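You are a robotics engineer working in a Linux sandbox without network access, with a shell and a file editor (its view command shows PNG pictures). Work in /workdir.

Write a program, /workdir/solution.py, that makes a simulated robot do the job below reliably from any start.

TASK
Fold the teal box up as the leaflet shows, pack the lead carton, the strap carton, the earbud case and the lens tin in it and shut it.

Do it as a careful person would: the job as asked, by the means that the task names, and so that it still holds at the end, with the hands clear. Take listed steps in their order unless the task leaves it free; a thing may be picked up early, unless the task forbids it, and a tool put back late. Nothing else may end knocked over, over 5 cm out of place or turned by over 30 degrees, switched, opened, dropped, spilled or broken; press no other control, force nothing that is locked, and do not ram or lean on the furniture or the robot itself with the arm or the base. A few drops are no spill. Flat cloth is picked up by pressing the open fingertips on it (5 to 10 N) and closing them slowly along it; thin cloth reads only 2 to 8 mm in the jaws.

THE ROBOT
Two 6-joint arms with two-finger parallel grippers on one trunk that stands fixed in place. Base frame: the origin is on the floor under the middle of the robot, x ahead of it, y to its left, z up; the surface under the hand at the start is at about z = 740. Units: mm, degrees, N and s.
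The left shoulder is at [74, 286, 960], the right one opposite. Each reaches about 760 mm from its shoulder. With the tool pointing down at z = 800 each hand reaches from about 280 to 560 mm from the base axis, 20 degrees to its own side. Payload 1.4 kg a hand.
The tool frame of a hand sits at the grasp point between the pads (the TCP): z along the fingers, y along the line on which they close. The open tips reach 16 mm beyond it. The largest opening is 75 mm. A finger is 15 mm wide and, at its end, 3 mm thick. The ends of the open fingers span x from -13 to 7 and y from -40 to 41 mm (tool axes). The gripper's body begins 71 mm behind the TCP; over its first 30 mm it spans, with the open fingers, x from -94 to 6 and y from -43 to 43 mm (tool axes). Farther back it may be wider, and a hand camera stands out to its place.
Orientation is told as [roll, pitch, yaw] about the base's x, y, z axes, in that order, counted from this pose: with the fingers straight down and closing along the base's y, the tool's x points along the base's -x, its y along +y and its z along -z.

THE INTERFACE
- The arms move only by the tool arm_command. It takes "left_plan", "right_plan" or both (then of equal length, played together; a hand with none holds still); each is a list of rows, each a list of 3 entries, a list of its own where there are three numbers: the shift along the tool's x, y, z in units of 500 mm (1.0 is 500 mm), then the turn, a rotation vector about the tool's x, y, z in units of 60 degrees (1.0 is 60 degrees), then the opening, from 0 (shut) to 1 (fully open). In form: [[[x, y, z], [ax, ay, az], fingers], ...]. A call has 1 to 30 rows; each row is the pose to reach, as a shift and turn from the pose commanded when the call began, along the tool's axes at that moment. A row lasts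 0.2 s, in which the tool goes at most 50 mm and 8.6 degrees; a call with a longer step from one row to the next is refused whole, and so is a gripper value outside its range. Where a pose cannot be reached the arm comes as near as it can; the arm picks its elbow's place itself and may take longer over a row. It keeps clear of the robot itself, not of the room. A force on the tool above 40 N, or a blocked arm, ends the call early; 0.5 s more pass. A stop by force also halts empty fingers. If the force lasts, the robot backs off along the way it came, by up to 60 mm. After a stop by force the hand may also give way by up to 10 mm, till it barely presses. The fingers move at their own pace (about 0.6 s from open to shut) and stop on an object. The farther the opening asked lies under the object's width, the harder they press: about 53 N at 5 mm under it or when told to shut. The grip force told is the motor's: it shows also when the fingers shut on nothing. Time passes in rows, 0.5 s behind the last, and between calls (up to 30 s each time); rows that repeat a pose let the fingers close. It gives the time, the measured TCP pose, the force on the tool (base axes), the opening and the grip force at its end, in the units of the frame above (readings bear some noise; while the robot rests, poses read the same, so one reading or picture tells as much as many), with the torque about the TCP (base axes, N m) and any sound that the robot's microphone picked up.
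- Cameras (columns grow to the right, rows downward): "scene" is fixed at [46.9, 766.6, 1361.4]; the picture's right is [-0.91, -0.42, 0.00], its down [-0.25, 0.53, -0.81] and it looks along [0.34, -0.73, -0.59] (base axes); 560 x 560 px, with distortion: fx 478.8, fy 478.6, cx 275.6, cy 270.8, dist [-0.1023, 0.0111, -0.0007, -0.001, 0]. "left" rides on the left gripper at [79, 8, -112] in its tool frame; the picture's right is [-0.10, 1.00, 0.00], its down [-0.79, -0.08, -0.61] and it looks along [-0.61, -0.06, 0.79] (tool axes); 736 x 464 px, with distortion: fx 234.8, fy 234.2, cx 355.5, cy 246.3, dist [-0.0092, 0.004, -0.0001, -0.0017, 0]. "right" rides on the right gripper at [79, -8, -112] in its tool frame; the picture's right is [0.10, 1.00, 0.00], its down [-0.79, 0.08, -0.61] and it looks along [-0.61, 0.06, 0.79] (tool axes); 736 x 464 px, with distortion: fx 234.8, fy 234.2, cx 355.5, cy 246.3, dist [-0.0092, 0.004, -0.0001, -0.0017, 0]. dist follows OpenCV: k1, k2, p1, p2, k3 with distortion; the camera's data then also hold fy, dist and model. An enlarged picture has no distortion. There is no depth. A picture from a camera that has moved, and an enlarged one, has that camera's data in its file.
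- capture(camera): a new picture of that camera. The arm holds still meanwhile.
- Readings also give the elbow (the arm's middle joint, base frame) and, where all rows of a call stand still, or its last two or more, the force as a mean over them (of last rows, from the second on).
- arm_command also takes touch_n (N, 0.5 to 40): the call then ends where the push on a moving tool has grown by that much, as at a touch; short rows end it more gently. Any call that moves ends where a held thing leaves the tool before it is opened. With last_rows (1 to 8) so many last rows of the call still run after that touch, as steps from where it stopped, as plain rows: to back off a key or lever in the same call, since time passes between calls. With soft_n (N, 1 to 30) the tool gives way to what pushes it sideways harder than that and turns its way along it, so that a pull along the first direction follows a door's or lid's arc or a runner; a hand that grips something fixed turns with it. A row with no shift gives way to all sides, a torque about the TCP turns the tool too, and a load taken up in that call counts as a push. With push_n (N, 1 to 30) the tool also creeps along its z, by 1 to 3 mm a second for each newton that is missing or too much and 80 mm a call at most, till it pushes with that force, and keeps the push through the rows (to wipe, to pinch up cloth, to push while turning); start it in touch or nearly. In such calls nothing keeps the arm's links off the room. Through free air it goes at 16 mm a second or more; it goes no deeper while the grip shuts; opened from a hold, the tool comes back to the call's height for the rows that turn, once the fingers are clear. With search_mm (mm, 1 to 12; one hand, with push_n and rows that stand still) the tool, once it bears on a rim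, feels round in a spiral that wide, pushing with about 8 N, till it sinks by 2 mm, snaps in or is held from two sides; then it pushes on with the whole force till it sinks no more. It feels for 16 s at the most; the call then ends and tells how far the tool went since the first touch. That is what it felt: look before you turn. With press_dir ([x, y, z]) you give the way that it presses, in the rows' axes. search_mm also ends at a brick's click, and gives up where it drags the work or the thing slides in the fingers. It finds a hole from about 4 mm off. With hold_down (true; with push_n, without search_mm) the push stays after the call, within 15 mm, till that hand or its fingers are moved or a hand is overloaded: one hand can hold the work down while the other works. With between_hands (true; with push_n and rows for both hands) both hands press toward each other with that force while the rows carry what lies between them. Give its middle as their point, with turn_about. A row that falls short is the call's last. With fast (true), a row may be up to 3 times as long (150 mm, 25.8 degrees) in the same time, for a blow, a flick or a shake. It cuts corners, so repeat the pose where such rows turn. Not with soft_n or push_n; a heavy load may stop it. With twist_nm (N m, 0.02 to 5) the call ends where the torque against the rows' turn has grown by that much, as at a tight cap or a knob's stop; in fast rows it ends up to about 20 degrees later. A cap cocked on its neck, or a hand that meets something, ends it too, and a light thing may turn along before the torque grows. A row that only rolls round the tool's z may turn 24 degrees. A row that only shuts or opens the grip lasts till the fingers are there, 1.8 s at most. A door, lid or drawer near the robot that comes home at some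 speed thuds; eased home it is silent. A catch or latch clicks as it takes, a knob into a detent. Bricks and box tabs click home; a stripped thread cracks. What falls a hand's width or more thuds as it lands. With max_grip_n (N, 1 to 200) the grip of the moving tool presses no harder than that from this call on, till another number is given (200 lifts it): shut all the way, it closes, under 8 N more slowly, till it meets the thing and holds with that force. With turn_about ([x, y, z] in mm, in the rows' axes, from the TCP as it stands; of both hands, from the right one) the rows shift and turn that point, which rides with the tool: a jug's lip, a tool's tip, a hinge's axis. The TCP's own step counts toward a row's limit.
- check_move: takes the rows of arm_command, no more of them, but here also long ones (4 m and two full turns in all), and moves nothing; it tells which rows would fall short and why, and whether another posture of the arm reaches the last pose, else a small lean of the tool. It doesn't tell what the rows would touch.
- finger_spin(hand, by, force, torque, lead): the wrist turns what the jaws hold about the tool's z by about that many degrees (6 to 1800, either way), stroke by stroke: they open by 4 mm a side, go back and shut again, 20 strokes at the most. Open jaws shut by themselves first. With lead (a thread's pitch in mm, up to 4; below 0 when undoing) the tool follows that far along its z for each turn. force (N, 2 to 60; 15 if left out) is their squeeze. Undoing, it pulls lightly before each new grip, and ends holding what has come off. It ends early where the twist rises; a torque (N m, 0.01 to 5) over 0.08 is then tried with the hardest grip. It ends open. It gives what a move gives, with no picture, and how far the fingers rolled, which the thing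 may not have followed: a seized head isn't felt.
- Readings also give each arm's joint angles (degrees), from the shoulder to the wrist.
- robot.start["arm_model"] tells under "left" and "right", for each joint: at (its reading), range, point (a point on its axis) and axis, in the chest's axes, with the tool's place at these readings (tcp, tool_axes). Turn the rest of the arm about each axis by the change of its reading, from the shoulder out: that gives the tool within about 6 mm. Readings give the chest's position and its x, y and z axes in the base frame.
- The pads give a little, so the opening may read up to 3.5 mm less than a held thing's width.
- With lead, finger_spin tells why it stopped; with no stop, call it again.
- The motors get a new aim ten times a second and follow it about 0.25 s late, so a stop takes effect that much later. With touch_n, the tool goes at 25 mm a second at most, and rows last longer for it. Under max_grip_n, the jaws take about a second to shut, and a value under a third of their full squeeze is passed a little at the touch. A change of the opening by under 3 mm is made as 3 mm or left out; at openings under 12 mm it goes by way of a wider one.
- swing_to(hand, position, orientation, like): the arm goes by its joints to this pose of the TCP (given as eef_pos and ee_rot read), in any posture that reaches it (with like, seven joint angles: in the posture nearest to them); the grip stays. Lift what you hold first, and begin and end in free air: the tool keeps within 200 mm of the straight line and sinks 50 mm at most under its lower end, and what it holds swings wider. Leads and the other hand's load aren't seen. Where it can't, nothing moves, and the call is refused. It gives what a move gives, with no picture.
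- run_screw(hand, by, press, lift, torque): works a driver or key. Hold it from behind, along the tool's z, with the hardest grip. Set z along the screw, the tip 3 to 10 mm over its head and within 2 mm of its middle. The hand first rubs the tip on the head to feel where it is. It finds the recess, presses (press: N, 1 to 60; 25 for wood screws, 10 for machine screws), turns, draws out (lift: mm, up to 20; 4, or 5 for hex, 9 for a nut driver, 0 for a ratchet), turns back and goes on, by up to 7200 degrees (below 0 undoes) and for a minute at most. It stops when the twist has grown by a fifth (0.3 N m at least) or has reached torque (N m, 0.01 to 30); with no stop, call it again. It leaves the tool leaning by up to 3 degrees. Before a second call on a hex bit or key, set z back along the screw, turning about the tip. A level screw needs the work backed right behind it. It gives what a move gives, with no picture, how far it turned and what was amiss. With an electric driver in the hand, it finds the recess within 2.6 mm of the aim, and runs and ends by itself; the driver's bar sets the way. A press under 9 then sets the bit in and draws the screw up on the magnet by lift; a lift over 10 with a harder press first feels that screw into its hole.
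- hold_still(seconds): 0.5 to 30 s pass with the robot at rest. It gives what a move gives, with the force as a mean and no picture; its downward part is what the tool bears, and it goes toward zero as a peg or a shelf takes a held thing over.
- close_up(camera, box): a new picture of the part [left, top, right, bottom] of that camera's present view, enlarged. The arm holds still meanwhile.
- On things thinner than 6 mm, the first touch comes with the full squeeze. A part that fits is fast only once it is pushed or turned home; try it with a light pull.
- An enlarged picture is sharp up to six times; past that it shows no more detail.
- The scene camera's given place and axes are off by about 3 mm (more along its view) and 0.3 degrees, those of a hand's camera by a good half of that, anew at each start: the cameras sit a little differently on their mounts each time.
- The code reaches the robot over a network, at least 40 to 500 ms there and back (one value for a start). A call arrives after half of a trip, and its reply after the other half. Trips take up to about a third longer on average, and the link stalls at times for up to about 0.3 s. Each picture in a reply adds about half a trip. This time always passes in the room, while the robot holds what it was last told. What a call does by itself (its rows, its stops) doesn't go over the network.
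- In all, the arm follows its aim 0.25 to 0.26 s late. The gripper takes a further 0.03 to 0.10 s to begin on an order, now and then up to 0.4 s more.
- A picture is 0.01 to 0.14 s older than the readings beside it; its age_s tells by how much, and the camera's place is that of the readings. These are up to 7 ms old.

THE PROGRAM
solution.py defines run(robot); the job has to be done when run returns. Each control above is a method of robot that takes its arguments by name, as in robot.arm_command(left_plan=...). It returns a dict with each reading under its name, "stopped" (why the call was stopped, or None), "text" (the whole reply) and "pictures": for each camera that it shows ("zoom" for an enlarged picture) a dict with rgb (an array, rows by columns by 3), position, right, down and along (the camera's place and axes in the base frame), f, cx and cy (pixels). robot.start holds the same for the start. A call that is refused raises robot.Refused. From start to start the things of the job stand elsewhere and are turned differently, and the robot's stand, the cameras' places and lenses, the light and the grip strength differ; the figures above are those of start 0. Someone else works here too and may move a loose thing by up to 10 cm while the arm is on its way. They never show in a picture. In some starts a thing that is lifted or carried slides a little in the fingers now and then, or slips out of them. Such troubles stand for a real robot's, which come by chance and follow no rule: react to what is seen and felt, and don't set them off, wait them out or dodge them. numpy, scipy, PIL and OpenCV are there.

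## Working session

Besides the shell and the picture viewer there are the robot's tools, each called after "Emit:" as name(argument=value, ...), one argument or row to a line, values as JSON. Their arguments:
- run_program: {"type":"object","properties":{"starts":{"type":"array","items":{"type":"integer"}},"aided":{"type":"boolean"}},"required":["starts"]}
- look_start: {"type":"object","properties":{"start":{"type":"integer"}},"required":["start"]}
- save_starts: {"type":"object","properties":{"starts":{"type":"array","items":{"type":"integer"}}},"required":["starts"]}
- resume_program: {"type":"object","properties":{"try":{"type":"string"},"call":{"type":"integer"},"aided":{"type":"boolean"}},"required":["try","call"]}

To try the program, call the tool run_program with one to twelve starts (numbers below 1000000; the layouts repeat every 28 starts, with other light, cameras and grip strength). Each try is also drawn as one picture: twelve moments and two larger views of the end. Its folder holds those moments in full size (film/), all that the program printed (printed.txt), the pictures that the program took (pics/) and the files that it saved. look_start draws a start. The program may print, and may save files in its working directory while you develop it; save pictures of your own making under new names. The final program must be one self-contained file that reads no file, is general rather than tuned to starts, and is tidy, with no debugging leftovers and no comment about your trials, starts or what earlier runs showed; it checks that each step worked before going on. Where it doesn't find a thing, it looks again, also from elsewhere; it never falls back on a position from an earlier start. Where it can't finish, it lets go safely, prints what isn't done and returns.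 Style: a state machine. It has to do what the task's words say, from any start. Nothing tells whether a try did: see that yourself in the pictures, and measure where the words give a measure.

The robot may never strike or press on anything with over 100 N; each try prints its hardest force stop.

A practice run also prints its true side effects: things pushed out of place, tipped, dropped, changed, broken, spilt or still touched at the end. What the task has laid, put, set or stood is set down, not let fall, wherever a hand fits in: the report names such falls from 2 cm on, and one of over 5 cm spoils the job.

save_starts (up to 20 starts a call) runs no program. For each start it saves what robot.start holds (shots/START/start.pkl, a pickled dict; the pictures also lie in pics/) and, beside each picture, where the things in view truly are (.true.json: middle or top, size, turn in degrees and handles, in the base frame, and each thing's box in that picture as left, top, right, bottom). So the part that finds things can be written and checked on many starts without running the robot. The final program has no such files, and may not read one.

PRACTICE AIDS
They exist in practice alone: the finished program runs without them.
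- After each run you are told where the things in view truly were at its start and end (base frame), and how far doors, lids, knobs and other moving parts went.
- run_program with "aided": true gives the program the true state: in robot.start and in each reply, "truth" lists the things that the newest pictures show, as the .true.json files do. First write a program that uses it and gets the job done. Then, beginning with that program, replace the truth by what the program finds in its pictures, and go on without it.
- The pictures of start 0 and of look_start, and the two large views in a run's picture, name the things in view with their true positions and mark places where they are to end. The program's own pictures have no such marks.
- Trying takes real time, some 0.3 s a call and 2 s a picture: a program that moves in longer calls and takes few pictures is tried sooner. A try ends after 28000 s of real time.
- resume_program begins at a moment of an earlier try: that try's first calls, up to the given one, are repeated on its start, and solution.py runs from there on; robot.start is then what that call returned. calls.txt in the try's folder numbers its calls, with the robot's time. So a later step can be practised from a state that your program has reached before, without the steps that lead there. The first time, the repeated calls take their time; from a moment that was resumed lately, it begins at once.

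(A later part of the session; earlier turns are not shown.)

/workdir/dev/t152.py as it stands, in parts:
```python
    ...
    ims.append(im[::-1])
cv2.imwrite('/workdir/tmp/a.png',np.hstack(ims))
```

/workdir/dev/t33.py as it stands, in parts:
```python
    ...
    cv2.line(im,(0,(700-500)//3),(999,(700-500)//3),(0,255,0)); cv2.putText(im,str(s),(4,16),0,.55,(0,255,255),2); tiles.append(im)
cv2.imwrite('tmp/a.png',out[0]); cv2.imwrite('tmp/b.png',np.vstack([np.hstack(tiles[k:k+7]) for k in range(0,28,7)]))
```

```bash
cd /workdir && grep -n "def fold_side" -A40 src/e_folds.py; grep -n "def slide" -A45 src/*.py | cut -d- -f3- | head -70
```

```text
292:def fold_side(bench, name):
293-    """Stand a side wall up."""
294-    arm, flap, goal = bench.left, side_flap(name, V), stance(bench, name)
295-
296-    def way(option):
297-        hand_top, tilt, lean = option
298-        grip = Grip(bench, name, flap.edge - flap.out * 10, flap.out, V, lean)
299-        return [bench.on_the_way(grip.at({name: hand_top}), goal)[-1], *take_options(flap, tilt, lean)]
300-
301-    if name == "right side" or flap.angle(bench) > STANDS - 6:
302-        set_up(bench, name)
303-    else:
304-        clear_way(bench)
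305-        edge = np.clip(bench.box(flap.edge), (max(300, bench.edge + 30), 60, 0), (370, 205, TABLE_Z))
306-        bench.slide(short_of_leaflet(bench, Frame(bench.box.R, edge - bench.box.R @ flap.edge)).t)
307-    get_hold_of(bench, arm, flap)
308-    hand_top, tilt, lean = bench.choose(arm, way, product((135, 130, 125, 120), (15, 8, 0), (0, 8, 16, 24)))
309-    note("side", hand_top, tilt, lean)
310-    if flap.angle(bench) > 62:
311-        grip = Grip(bench, name, flap.edge - flap.out * 10, flap.out, V, lean)
312-        grasp(bench, arm, grip, {name: max(flap.angle(bench), 80)})
313-        bench.angles[name] = max(flap.angle(bench), 80)
314-    else:
315-        grip = take(bench, arm, flap, tilt, lean)
316-    if max(vec(*apart(bench.box, goal)) / (15, 5)) > 1:
317-        bench.carry(arm, goal)
318-    farthest = 155
319-    for last_round in (False, False, True):
320-        lay_over(bench, arm, grip, flap, hand_top, farthest)
321-        let_go(bench, arm, grip, {name: 88, **dict.fromkeys(ears_of(name), -20)})
322-        bench.look(arm, {name: (60, 104), **dict.fromkeys(ears_of(name), (-60, 10))})
323-        if last_round or bench.angles[name] > 84.5:
324-            return
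325-        farthest += min(90 - bench.angles[name], 11)
326-        close_on(bench, arm, grip, {})
327-
328-
329-def twist_plan(bench, arm, name, spot, come_from, goal, leans):
330-    """The grip with which the hand turns a standing panel farthest towards the goal, and its first and last angle."""
331-    angle, outward = bench.angles[name], PANELS[name].outward
332-    plans = []
src/d_bench.py:259:    def slide(self, goal):
        """Slide the flat blank to a place, with the fingertips on its bottom; it does not turn that way."""
        arm, follows = self.left, 0.7       # the share of the hand's way that the card goes along
        for _ in range(5):
            start, distance = self.box.t, np.linalg.norm(goal - self.box.t)
            if distance < 18:
                return
            shift = self.box.R.T @ unit(goal - start) * min(distance / follows, 130)
            home = unit(self.box.inverse()(arm.chain.points[0]) * (1, 1, 0))

            def way(option):
                nearer, lean, bearing = option
                on = At(V * 25 + home * nearer + W * (CARD + 6 * sin(lean)), leaning(turn(W, bearing) @ home, lean), 0.0)
                return [on._replace(tip=on.tip + step) for step in (ZERO, shift, W * 80, shift + W * 80)]

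            on, end = way(self.choose(arm, way, product((0, 40), (15, 25, 5, 33), (0, 30, -30))))[:2]
            down = self.press_on(arm, on, 10)
            self.move(arm, At(push=unit(shift) * GRIND * 10 - W * down), At(end.tip), At(push=-W * down), At(push=ZERO), speed=12)
            self.locate()
            follows = np.clip(np.linalg.norm(self.box.t - start) / np.linalg.norm(shift), 0.5, 1)
        raise Trouble("the blank does not slide to its place")

    def on_the_way(self, at, goal):
        """Way points for a hand that holds the box and brings it to a pose."""
        count = int(max(vec(*apart(self.box, goal)) / (40, 12))) + 1
        steps = [self.box.inverse() @ between(self.box, goal, share) for share in np.arange(1, count + 1) / count]
        return [At(step(at.tip), step.R @ at.R, push=ZERO) for step in steps]

    def carry(self, arm, goal):
        """Bring the box to a pose over the table, by what the hand has in its grip."""
        held = arm.aim_in(self.box)
        self.move(arm, *self.on_the_way(At(held.t, held.R), goal), speed=12, spin=4)
        self.box = goal
        self.arms.settle(arm)
```

```bash
cd /workdir && grep -n "def lay_over" -A28 src/e_folds.py; grep -n "^def take(" -A32 src/e_folds.py;  grep -n "def get_hold_of" -A32 src/e_folds.py; grep -n "def press_on" -A16 src/d_bench.py; for s in 152 153 155; do echo; echo == $s; ls runs/148_start$s/pics | grep png | sort -n | head -70 | sed 's/.png//' | tr '\n' ' '; done
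```

```text
228:def lay_over(bench, arm, grip, flap, hand_top, goal):
229-    """Fold a gripped wall inwards as far as the hand turns, then on with one finger, and come back."""
230-    name = flap.name
231-    radius = (grip.frame.t - PANELS[name].hinge) @ flap.out
232-
233-    def force(angle):
234-        down = min(24, 6.0 * angle / (radius * (max(-cos(angle), 0) + 0.25 * sin(angle))))
235-        return -(W + 0.22 * flap.out) * down
236-
237-    def tight(angle, share):
238-        return grip.at({name: angle}, push=force(angle) * share)
239-
240-    def loose(angle):
241-        back = turn(flap.axis, angle) @ -W
242-        return finger(grip.at({name: angle}).tip + back * CARD / 2, grip.at({name: hand_top}).R, back, 14, force(angle))
243-
244-    first = bench.angles[name]
245-    bench.move(arm, *[tight(a, np.interp(a, (first, 110), (0.3, 1))) for a in np.linspace(first, hand_top, 6)[1:]], spin=4)
246-    bench.move(arm, *[loose(a) for a in np.linspace(hand_top + 4, goal, 5)], loose(goal), speed=3)
247-    bench.wait()
248-    bench.move(arm, *[loose(a) for a in np.linspace(goal, hand_top, 4)[1:]], *[tight(hand_top, 0.7)] * 2, speed=4)
249-    bench.move(arm, *[tight(a, np.interp(a, (90, hand_top), (0.1, 0.7))) for a in np.linspace(hand_top, 90, 4)[1:]], spin=5)
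250-
251-
252-def side_flap(name, camera_side):
253-    wall = PANELS[name]
254-    return Flap({name: 1.0}, wall.hinge + wall.outward * wall.length + camera_side * 25, camera_side)
255-
256-
164:def take(bench, arm, flap, tilt, lean):
165-    """Close the fingers on a raised flap while rising with it, till it lies between the pads."""
166-    start = flap.angle(bench) - 1
167-    R = turn(flap.axis, -tilt) @ leaning(flap.camera_side, lean)
168-    down = turn(flap.axis, -tilt) @ -W
169-    bite = min((flap.edge_at(bench, start)[2] - 6 * sin(abs(lean)) * cos(tilt) - 0.5) / cos(tilt), 14)
170-    wide = min(OPEN, flap.length * cos(start + tilt) + 16)
171-
172-    def at(angle, gap, force=np.interp(start + tilt, (15, 45), (13, 4)), shift=ZERO):
173-        tip = flap.edge_at(bench, angle) + down * bite + shift
174-        return finger(tip, R, flap.out, gap, -W * force)._replace(lever=ZERO)
175-
176-    bench.travel(arm, at(start, wide, 0, flap.out * 6 + W * 60))
177-    bench.look(arm)
178-    bench.move(arm, at(start, wide, 0, flap.out * 6 + W * 12))
179-    bench.arms.settle(arm)
180-    way, angle = [at(start, wide, 2, flap.out * 6), at(start, wide - 10)], start
181-    for gap in np.arange(wide - 14, 12, -3.5):
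182-        way.append(at(angle, gap))
183-        angle = max(start, np.degrees(np.arctan2(bite, gap) + np.arcsin(CARD / np.hypot(bite, gap))) - tilt)
184-    way += [at(min(angle + 5, 90 - tilt), 0.0)] * 3 + [at(90 - tilt, 0.0, 4)]
185-    bench.misses[flap.name] += 1
186-    bench.move(arm, *way, speed=4)
187-    if arm.opening > CARD + 2:      # the fingers have stopped on the card while it was still aslant
188-        bench.move(arm, At(gap=arm.opening + 3), At(), *[At(gap=0.0)] * 4)
189-    note("taken", bite, arm.opening, arm.squeeze, arm.force)
190-    bench.check_grip(arm)
191-    bench.misses[flap.name] = 0
192-    bench.angles.update(flap.bent(90 - tilt))
193-    return Grip(bench, flap.name, flap.edge - flap.out * bite, flap.out, flap.camera_side, lean)
194-
195-
196-def grasp(bench, arm, grip, angles={}, back=55.0):
217:def get_hold_of(bench, arm, flap):
218-    """Raise a flap's edge till a finger can get under it, and higher if that has just failed."""
219-    if bench.misses[flap.name] and flap.angle(bench) < 20:
220-        pinch_up(bench, arm, flap, 36)
221-    for steepest in (36, 36, 28, 32, 28, 36):
222-        if flap.angle(bench) < 13:
223-            pinch_up(bench, arm, flap, steepest)
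224-    if flap.angle(bench) < 10:
225-        raise Trouble(f"the edge of the {flap.name} does not come up")
226-
227-
228-def lay_over(bench, arm, grip, flap, hand_top, goal):
229-    """Fold a gripped wall inwards as far as the hand turns, then on with one finger, and come back."""
230-    name = flap.name
231-    radius = (grip.frame.t - PANELS[name].hinge) @ flap.out
232-
233-    def force(angle):
234-        down = min(24, 6.0 * angle / (radius * (max(-cos(angle), 0) + 0.25 * sin(angle))))
235-        return -(W + 0.22 * flap.out) * down
236-
237-    def tight(angle, share):
238-        return grip.at({name: angle}, push=force(angle) * share)
239-
240-    def loose(angle):
241-        back = turn(flap.axis, angle) @ -W
242-        return finger(grip.at({name: angle}).tip + back * CARD / 2, grip.at({name: hand_top}).R, back, 14, force(angle))
243-
244-    first = bench.angles[name]
245-    bench.move(arm, *[tight(a, np.interp(a, (first, 110), (0.3, 1))) for a in np.linspace(first, hand_top, 6)[1:]], spin=4)
246-    bench.move(arm, *[loose(a) for a in np.linspace(hand_top + 4, goal, 5)], loose(goal), speed=3)
247-    bench.wait()
248-    bench.move(arm, *[loose(a) for a in np.linspace(goal, hand_top, 4)[1:]], *[tight(hand_top, 0.7)] * 2, speed=4)
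249-    bench.move(arm, *[tight(a, np.interp(a, (90, hand_top), (0.1, 0.7))) for a in np.linspace(hand_top, 90, 4)[1:]], spin=5)
239:    def press_on(self, arm, at, force):
240-        """Come down on the card along the fingers, and press; returns the force told."""
241-        self.travel(arm, drawn_back(at, 90), 100)
242-        self.look(arm)
243-        self.move(arm, at._replace(tip=at.tip + W * 12))
244-        return self.bear_down(arm, at, force)
245-
246-    def hold(self, arm, spot, force, leans=(22, 27, 32, 16, 10)):
247-        """Hold the box down at a spot with the shut fingers; returns the force told."""
248-        def way(lean):
249-            at = At(spot + W * (CARD + 6 * sin(lean)), leaning(self.own_side(arm), lean), 0.0)
250-            return at, drawn_back(at, 90)
251-
252-        return self.press_on(arm, way(self.choose(arm, way, leans))[0], force)
253-
254-    def against(self, arm, way, holder, force, **options):
255-        """Lead one hand along the way while the holder takes up its push."""

== 152
000_left 000_right 000_scene 005_scene 006_zoom 009_left 011_left 014_left 016_left 019_left 025_right 027_right 030_right 032_right 035_right 039_scene 040_zoom 041_scene 042_zoom 043_scene 044_zoom 045_zoom 049_right 052_right 069_zoom 073_right 076_right 092_zoom 097_right 100_right 116_zoom 119_right 123_right 138_zoom 142_left 162_scene 163_zoom 167_left 170_zoom 174_left 190_left 195_left 209_left 222_left 225_scene 226_zoom 229_left 232_zoom 235_left 246_scene 247_zoom 250_left 265_left 269_left 282_left 286_scene 287_zoom 290_left 293_zoom 296_left 306_scene 307_zoom 308_scene 309_zoom 313_left 317_right 325_left 340_scene 341_zoom 345_left 
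== 153
000_left 000_right 000_scene 005_scene 006_zoom 009_left 011_left 014_left 016_left 019_left 025_right 027_right 030_right 032_right 035_right 039_scene 040_zoom 041_scene 042_zoom 043_scene 044_zoom 045_zoom 049_right 052_right 069_zoom 073_right 076_right 092_zoom 096_right 099_right 110_scene 111_zoom 115_left 118_zoom 122_right 127_right 130_right 146_zoom 149_right 154_right 157_right 172_zoom 175_right 181_left 188_scene 189_zoom 193_left 213_scene 214_zoom 217_left 220_zoom 223_right 228_left 242_left 245_scene 246_zoom 249_left 252_zoom 255_right 259_left 270_scene 271_zoom 275_left 290_left 294_left 306_left 309_scene 310_zoom 313_left 316_zoom 
== 155
000_left 000_right 000_scene 005_scene 006_zoom 009_left 011_left 014_left 016_left 019_left 025_right 027_right 030_right 032_right 035_right 039_scene 040_zoom 041_scene 042_zoom 043_scene 044_zoom 045_zoom 049_right 052_right 069_zoom 073_right 076_right 092_zoom 097_right 099_right 115_zoom 119_right 121_right 127_zoom 130_right 132_right 139_zoom 142_right 145_right 160_zoom 164_left 172_scene 173_zoom 176_left 192_left 196_left 208_scene 209_zoom 212_left 215_zoom 218_left 238_scene 239_zoom 242_left 245_zoom 248_left 263_left 267_left 285_left 290_scene 291_zoom 294_left 297_zoom 300_left 310_scene 311_zoom 314_left 329_left 333_left 345_left 
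```

```bash
cd /workdir && ls runs/148_start161/pics | grep png | sort -n | head -60 | sed 's/.png//' | tr '\n' ' '; python3 - <<'E'
import os,cv2,numpy as np
rows=[]
for s,fs in ((152,('209_left','222_left','226_zoom')),(153,('228_left','242_left','246_zoom')),(155,('267_left','285_left','291_zoom'))):
    row=[]
    for f in fs:
        im=cv2.imread(f'runs/148_start{s}/pics/{f}.png'); im=((im/255.)**.8*255).astype(np.uint8); im=cv2.resize(im,(int(im.shape[1]*340/im.shape[0]),340)); cv2.putText(im,f'{s} {f}',(4,16),0,.55,(0,255,255),2); row.append(im)
    rows.append(np.hstack(row))
W=max(i.shape[1] for i in rows)
cv2.imwrite('tmp/a.png',np.vstack([np.pad(r,((0,0),(0,W-r.shape[1]),(0,0))) for r in rows]))
E
```

```text
000_left 000_right 000_scene 005_scene 006_zoom 009_left 011_left 014_left 016_left 019_left 025_right 027_right 030_right 032_right 035_right 039_scene 040_zoom 041_scene 042_zoom 043_scene 044_zoom 045_zoom 049_right 052_right 070_zoom 074_right 077_right 093_zoom 097_right 100_right 114_scene 115_zoom 119_left 122_zoom 126_left 142_left 146_left 162_left 167_left 182_left 185_scene 186_zoom 190_left 192_zoom 196_left 207_scene 208_zoom 212_left 227_left 231_left 244_left 248_scene 249_zoom 252_left 255_zoom 258_left 268_scene 269_zoom 270_scene 271_zoom 
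```

View /workdir/tmp/a.png

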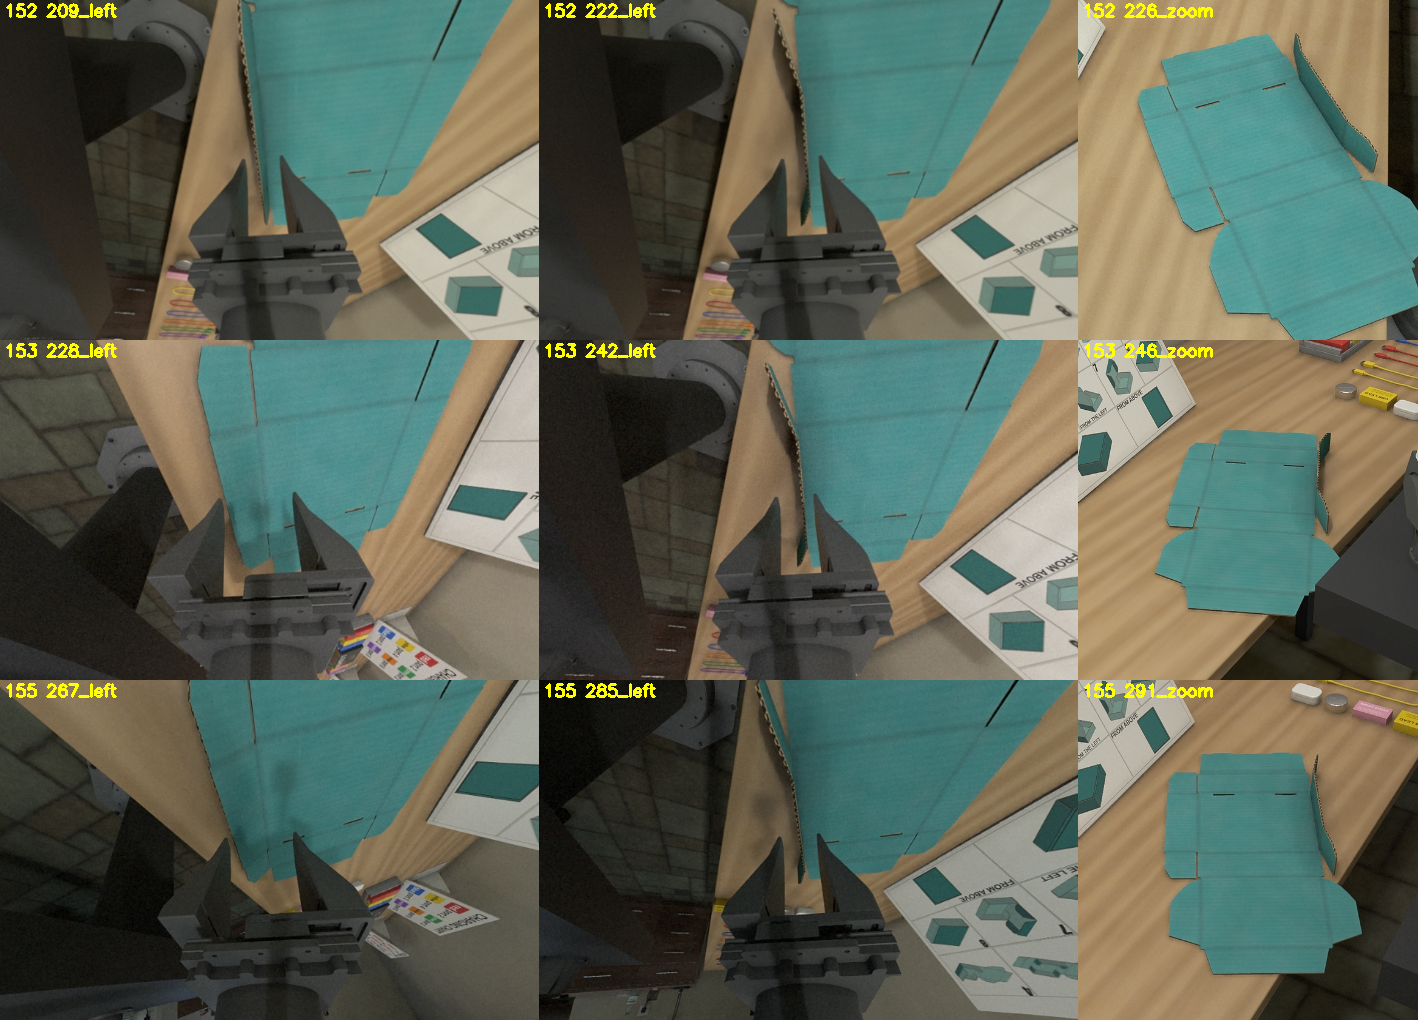

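```bash
cd /workdir && python3 - <<'E'
import os,cv2,numpy as np
row=[]
for f in ('093_zoom','100_right','115_zoom'):
    im=cv2.imread(f'runs/148_start161/pics/{f}.png'); im=((im/255.)**.8*255).astype(np.uint8); im=cv2.resize(im,(int(im.shape[1]*420/im.shape[0]),420)); cv2.putText(im,f,(4,16),0,.55,(0,255,255),2); row.append(im)
cv2.imwrite('tmp/b.png',np.hstack(row))
E
sed -n 88,116p runs/148_start161/calls.txt | tr '\n' ';'; grep -n "lost what" -B8 -A3 src/b_arms.py
```

```text
88 178.5 s arm_command;89 179.3 s swing_to;90 180.2 s arm_command;91 181.1 s swing_to;92 181.2 s capture;93 181.5 s close_up;94 200.8 s arm_command;95 201.6 s arm_command;96 201.7 s capture;97 220.0 s arm_command;98 223.2 s close_up;99 231.0 s arm_command;100 232.3 s arm_command;101 232.5 s capture;102 233.9 s arm_command;103 235.0 s arm_command;104 237.2 s arm_command;105 238.2 s arm_command;106 240.1 s arm_command;107 242.5 s arm_command;108 243.3 s arm_command;109 250.4 s arm_command;110 255.2 s arm_command;111 261.9 s hold_still;112 264.5 s arm_command;113 266.1 s arm_command;114 268.0 s arm_command;115 268.1 s capture;116 270.4 s arm_command;242-                idle = {arm: [(arm.told, arm.gap)] for arm in (self.left, self.right) if arm not in poses and reply["stopped"]}
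243-                for arm in (*poses, *idle):     # a stop makes both arms forget what they were told
244-                    arm.told, arm.astray = arm.reading, True
245-                slip = re.search(r"row (\d+) \((\w+) hand\): the held thing left", why)
246-                if not (goes and slip):
247-                    raise Trouble(f"a move ended early: {why}")
248-                hand, rest = getattr(self, slip[2]), rows[min(int(slip[1]), len(part)) - 1:]
249-                if min(hand.opening, rest[0][hand][1] if hand in poses else hand.gap) <= 6:
250:                    raise Trouble(f"the {hand.name} hand has lost what it held")
251-                if idle:
252-                    self.send(idle, {}, 0)
253-                return self.send({arm: [row[arm] for row in rest] for arm in poses}, options, goes - 1)
```

View /workdir/tmp/b.png

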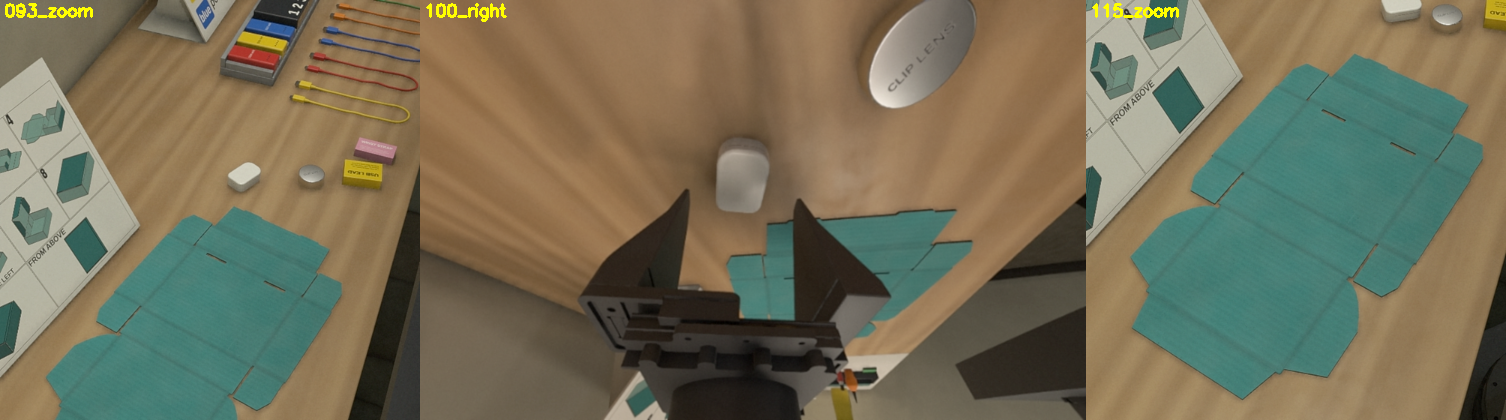

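```bash
cd /workdir && sed -n 1,40p solution.py; grep -n "#" solution.py | cut -c1-150 | head -90; tail -110 solution.py
```

```text
"""Fold a mailer box from its flat blank, pack four things in it and shut it.

The job is a state machine (STATES, at the end of this file). A model of the blank's panels and creases is
fitted to the pictures; that tells where the box is, and after each state whether its fold has taken.
Lengths are in mm, angles in degrees, forces in N.
"""

import re
from collections import Counter, namedtuple
from functools import cache
from itertools import product

import cv2
import numpy as np
from scipy.ndimage import map_coordinates
from scipy.optimize import least_squares
from scipy.spatial.distance import cdist
from scipy.spatial.transform import Rotation

TABLE_Z = 740.0
WORKPLACE = (450, 100, TABLE_Z)     # the middle of what the hands reach
U, V, W = np.eye(3)
ZERO = np.zeros(3)
TOOL_DOWN = np.diag([-1.0, 1.0, -1.0])
HANDS = ("left", "right")


class Trouble(Exception):
    """A step cannot be done or did not work."""


SETBACKS = (Trouble, ValueError, cv2.error)     # the latter two come from pictures that make no sense


# ---------------------------------------------------------------- geometry

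def vec(*values):
    return np.array(values, float)


21:WORKPLACE = (450, 100, TABLE_Z)     # the middle of what the hands reach
32:SETBACKS = (Trouble, ValueError, cv2.error)     # the latter two come from pictures that make no sense
35:# ---------------------------------------------------------------- geometry
121:# -------------------------------------------------------------------- arms
123:JOINTS = [0, 1, 3, 4, 5, 6]                       # the readings that belong to moving joints
124:JOINT_PLAY = vec(0.27, 1.05, 0.8, 0.78, 0.78, 0.75)  # degrees by which friction holds a joint back
126:JOINT_STIFFNESS = vec(80, 80, 80, 11, 11, 11)     # N m / rad
128:SPARE = vec(5, 5, 26, 6, 6, 6)                    # joint travel that a plan leaves unused
129:STRETCHED = vec(5, 5, 12, 4, 6, 5)                # the least of it, for a hand that does not push
130:MOST_BEND = vec(105, 23)                          # mm and degrees by which a command may lead the tool
131:HULL = vec((0, 0, 0), (79, 0, -112), (-60, 0, -90), (0, 0, -185))   # TCP, camera, gripper, wrist
132:STAND = vec(205, 180, 230, 200)                   # how near in x these may come to the robot's stand
133:PARKED = vec(42, -15, 60, 0, 90, 0)               # high up, out of the scene camera's view
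134:TIP = 16.0                                        # fingertips beyond the TCP
137:# A way point: the middle between the fingertips, the tool axes, the opening, the force that the
138:# hand is to exert and its point of attack seen from that middle. None keeps the last value.
147:        self.offsets = np.zeros(6)      # by which the joints truly stand beyond their readings
363:                for arm in (*poses, *idle):     # a stop makes both arms forget what they were told
419:# ----------------------------------------------------------------- pictures
434:        self.veil = cv2.morphologyEx(grey.astype(np.float32), cv2.MORPH_OPEN, np.ones((5, 5)))     # the grippers
511:# ------------------------------------------------------------------ the box
512:# Box frame: u across the blank, v towards the lid, w up from the table; origin under the
513:# middle of the bottom. Panels are given as they lie in the flat blank.
582:SPRUNG = {"top": 47, "inner": 65}       # a double wall that has come out of its slots
583:UPRIGHT = 74.0          # a front wall that stands so steeply by itself is held by its tabs
637:    edge_on = ~RIM_CREASE & (facing <= 0.1) & (cut > 0.5)       # nothing shows there but the brown cut
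688:ROUGH = (25, 25, 6, 2, 2, 8)            # doubts about the box's pose, in mm and degrees
843:# --------------------------------------------------------------- the things
874:            if thing.tint == "pale" and area > 1.5:     # the two pale things may lie side by side
930:# ---------------------------------------------------------------- the bench
932:KEPT = 0.585            # share of a fold that a crease keeps
933:SETTING = 6.0           # seconds that it takes to set
934:CLEAR = 120.0           # height at which the fingertips pass over the walls
935:GRIND = 0.45            # friction of the card on the table
937:# Joint angles at which a hand's camera sees the middle of the table, each time from another side.
968:        self.edge = None            # x of the table's near edge
970:        self.tilt = 0.0             # angle by which the box has tipped out of that pose, onto its back wall
973:        self.pinches = 0            # holds on the front wall since it was last pressed home
976:        self.misses = Counter()     # attempts in a row that have not got a thing or a flap into the hand
977:        self.turns = Counter()      # attempts to pack each thing
1000:    # ---- moving
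1059:    # ---- looking
1150:    # ---- holding and shifting the box
1186:        arm, follows = self.left, 0.7       # the share of the hand's way that the card goes along
1220:# -------------------------------------------------------------------- folds
1222:NEAR = -U               # the box's side that faces the robot while it is folded
1224:STANDS = 76.0           # angle from which a side wall or an ear counts as folded
1225:WING_IN = 82.0          # the same for a wing
1226:EAR = (-80, 120)        # the angles at which an ear may be found
1228:# Where the box stands for each step (x, y, turn), for a table's edge at each x of EDGES.
1242:BLANK_STANCES = list(STANCES)[:6]       # in these the front wall still lies on the table
1266:    for slack in (1.0, 1.0, 1.4, 1.8):      # the scene's camera and the hand's may differ by more than the least slack
1318:        self.hinges, self.name, self.camera_side = hinges, list(hinges)[-1], camera_side   # hinges: shares of a bend
1402:    if arm.opening > CARD + 2:      # the fingers have stopped on the card while it was still aslant
1577:    leans = (0, 10, -10, 20) if ear.parent == "left side" else (10, 16, 0, 22)     # keeps the finger's back off the wall
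1616:    get_hold_of(bench, arm, Flap(flap.hinges, flap.edge + NEAR * 22, NEAR))     # the finger's back passes between the ears
1629:# front wall, its top, inner wall, the finger's distance from the crease, the hand's tilt, its opening, its push
1805:    bench.pinches += 8      # tipping loosens the wall as much as that many holds
1882:# ------------------------------------------------------------------ packing
1884:TABLE = Frame.on_table(500, -140, 0)      # the part of the table that the right hand works on
1887:BITE = 3.0                                # height of the fingertips over a thing's foot
1888:ELBOW_ROOM = 22.0                         # kept free between the box and a thing
1889:SURE = 0.84                               # likeness from which a thing counts as found
1891:RAKES = [(slope, 0, 20.0) for slope in (70, 60, 52)] + [(slope, -90, 0.0) for slope in (29, 25, 21)]   # slope, roll, opening
1892:VIEWPOINTS = ((360, -260, 0), (380, -260, 15), (440, -80, 15), (330, -420, 15), (350, -120, 0))   # x, y, lean
2163:# ----------------------------------------------------------------- shutting
2165:POKING = turn(U, 62) @ leaning(NEAR, 15)      # the right hand, pointing at the front wall from outside
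2167:READY = 66.0                                  # the lid's angle at which its flap is pushed in over the front wall
2274:# -------------------------------------------------------- the state machine
2289:# What a state does, how its work is told to be done, the hinges to measure after it and from where,
2290:# and the states that it builds on.
    bench.angles.update(back=88, lid=93, flap=84)
    bench.wait(3)


# -------------------------------------------------------- the state machine

def look_round(bench):
    """Find the box and the table's near edge."""
    bench.calibrate()
    bench.locate()
    table = bench.scene.from_above(Frame.on_table(500, 150, 0), (400, 350))
    covered = table(bench.scene.tints()["wood"] | (bench.scene.teal > 0.25)).mean(0)
    bench.edge = 100 + np.argmax(covered > 0.35)


AT_FRONT = pointing_at(vec(24, -70, 30), (38, 30, 22), 150)
AT_LID = pointing_at(vec(24, -10, 30), (38, 30, 22), 165)
AT_BOX = pointing_at(vec(10, -40, 30), (30, 22), 200)

# What a state does, how its work is told to be done, the hinges to measure after it and from where,
# and the states that it builds on.
State = namedtuple("State", "action done ranges views needs", defaults=({}, (), ()))
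LID = {"front": (44, 94), "back": (10, 70), "lid": (-6, 34)}
WINGS = ("left wing", "right wing")
FRONT = ["have the box upright", "lock the front wall"]
TRAY = FRONT + ["raise the back wall"]


def beyond(name, angle):
    return lambda bench: bench.angles[name] > angle


def side_state(name):
    return State(lambda bench: fold_side(bench, name), beyond(name, STANDS),
                 {name: (0, 120), **dict.fromkeys(ears_of(name), (-80, 15))}, from_above(name))


def ear_state(name):
    return State(lambda bench: fold_ear(bench, name), beyond(name, STANDS - 4),
                 {name: EAR, PANELS[name].parent: (56, 104)}, from_above(name))


def wing_state(name):
    return State(lambda bench: fold_wing(bench, name), beyond(name, STANDS), {**LID, name: (-10, 110)}, AT_LID, TRAY)


STATES = {
    "find the box": State(look_round, lambda bench: bench.edge is not None),
    "turn the box round": State(turn_round, lambda bench: not turning(bench), {"right side": (0, 100)}, from_above("right side")),
    "fold the near side wall": side_state("left side"),
    "fold the far side wall": side_state("right side"),
    "turn the near back ear in": ear_state("left back ear"),
    "turn the far back ear in": ear_state("right back ear"),
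    "turn the near front ear in": ear_state("left front ear"),
    "turn the far front ear in": ear_state("right front ear"),
    "fold the front wall": State(raise_front, beyond("front", 27), {"front": (0, 70), "inner": (-10, 70)}, AT_FRONT),
    "lock the front wall": State(lock_front, lambda bench: bench.angles["front"] > UPRIGHT and bench.arms.clicks >= 2,
                                 {"front": (20, 94), "inner": (0, 140)}, AT_FRONT, FRONT[:1]),
    "have the box upright": State(set_upright, lambda bench: not bench.tilt, LID, AT_LID),
    "crease the back wall": State(crease_back, beyond("back", 20), {**LID, "back": (0, 60)}, AT_LID, FRONT),
    "raise the back wall": State(raise_back, lambda bench: bench.back_set and bench.angles["back"] > 25, LID, AT_LID,
                                 FRONT + ["crease the back wall"]),
    "fold the near wing": wing_state("left wing"),
    "fold the far wing": wing_state("right wing"),
    "fold the flap": State(fold_flap, beyond("flap", 38), {**LID, "flap": (-10, 90)}, AT_LID, TRAY),
    "pack the things": State(pack, lambda bench: len(bench.packed) == len(THINGS), LID, AT_LID, FRONT),
    "shut the lid": State(shut, lambda bench: bench.angles["back"] + bench.angles["lid"] > 174,
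                          {"back": (10, 92), "lid": (-10, 100), "flap": (10, 90), **dict.fromkeys(WINGS, (40, 104))},
                          AT_BOX, TRAY + ["fold the near wing", "fold the far wing", "fold the flap"]),
}
TRIES = 8


def following(bench, name):
    """The first state from this one on that is not done, or else one that it builds on and that has come undone."""
    def first_undone(names):
        return next((other for other in names if not STATES[other].done(bench)), None)

    name = first_undone(list(STATES)[list(STATES).index(name):])
    while name and first_undone(STATES[name].needs):
        name = first_undone(STATES[name].needs)
    return name


def carry_out(bench, name):
    """Go from state to state. Each ends with the hands clear and with a look at what it has done."""
    tries = Counter()
    while name and tries[name] < TRIES:
        tries[name] += 1
        try:
            try:
                STATES[name].action(bench)
                bench.park(bench.left, bench.right)
            except SETBACKS as trouble:
                print(f"Trouble in '{name}': {trouble}.")
                bench.let_all_go()
            bench.examine(STATES[name].ranges, STATES[name].views)
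            name = following(bench, name)
        except SETBACKS as trouble:
            print(f"Trouble after '{name}': {trouble}.")
            bench.let_all_go()
    if name:
        names = list(STATES)
        print("Not done: " + ", ".join(names[names.index(name):]) + ".")
    else:
        print("The box is folded, packed and shut.")


def run(robot):
    carry_out(Bench(robot), "find the box")
```

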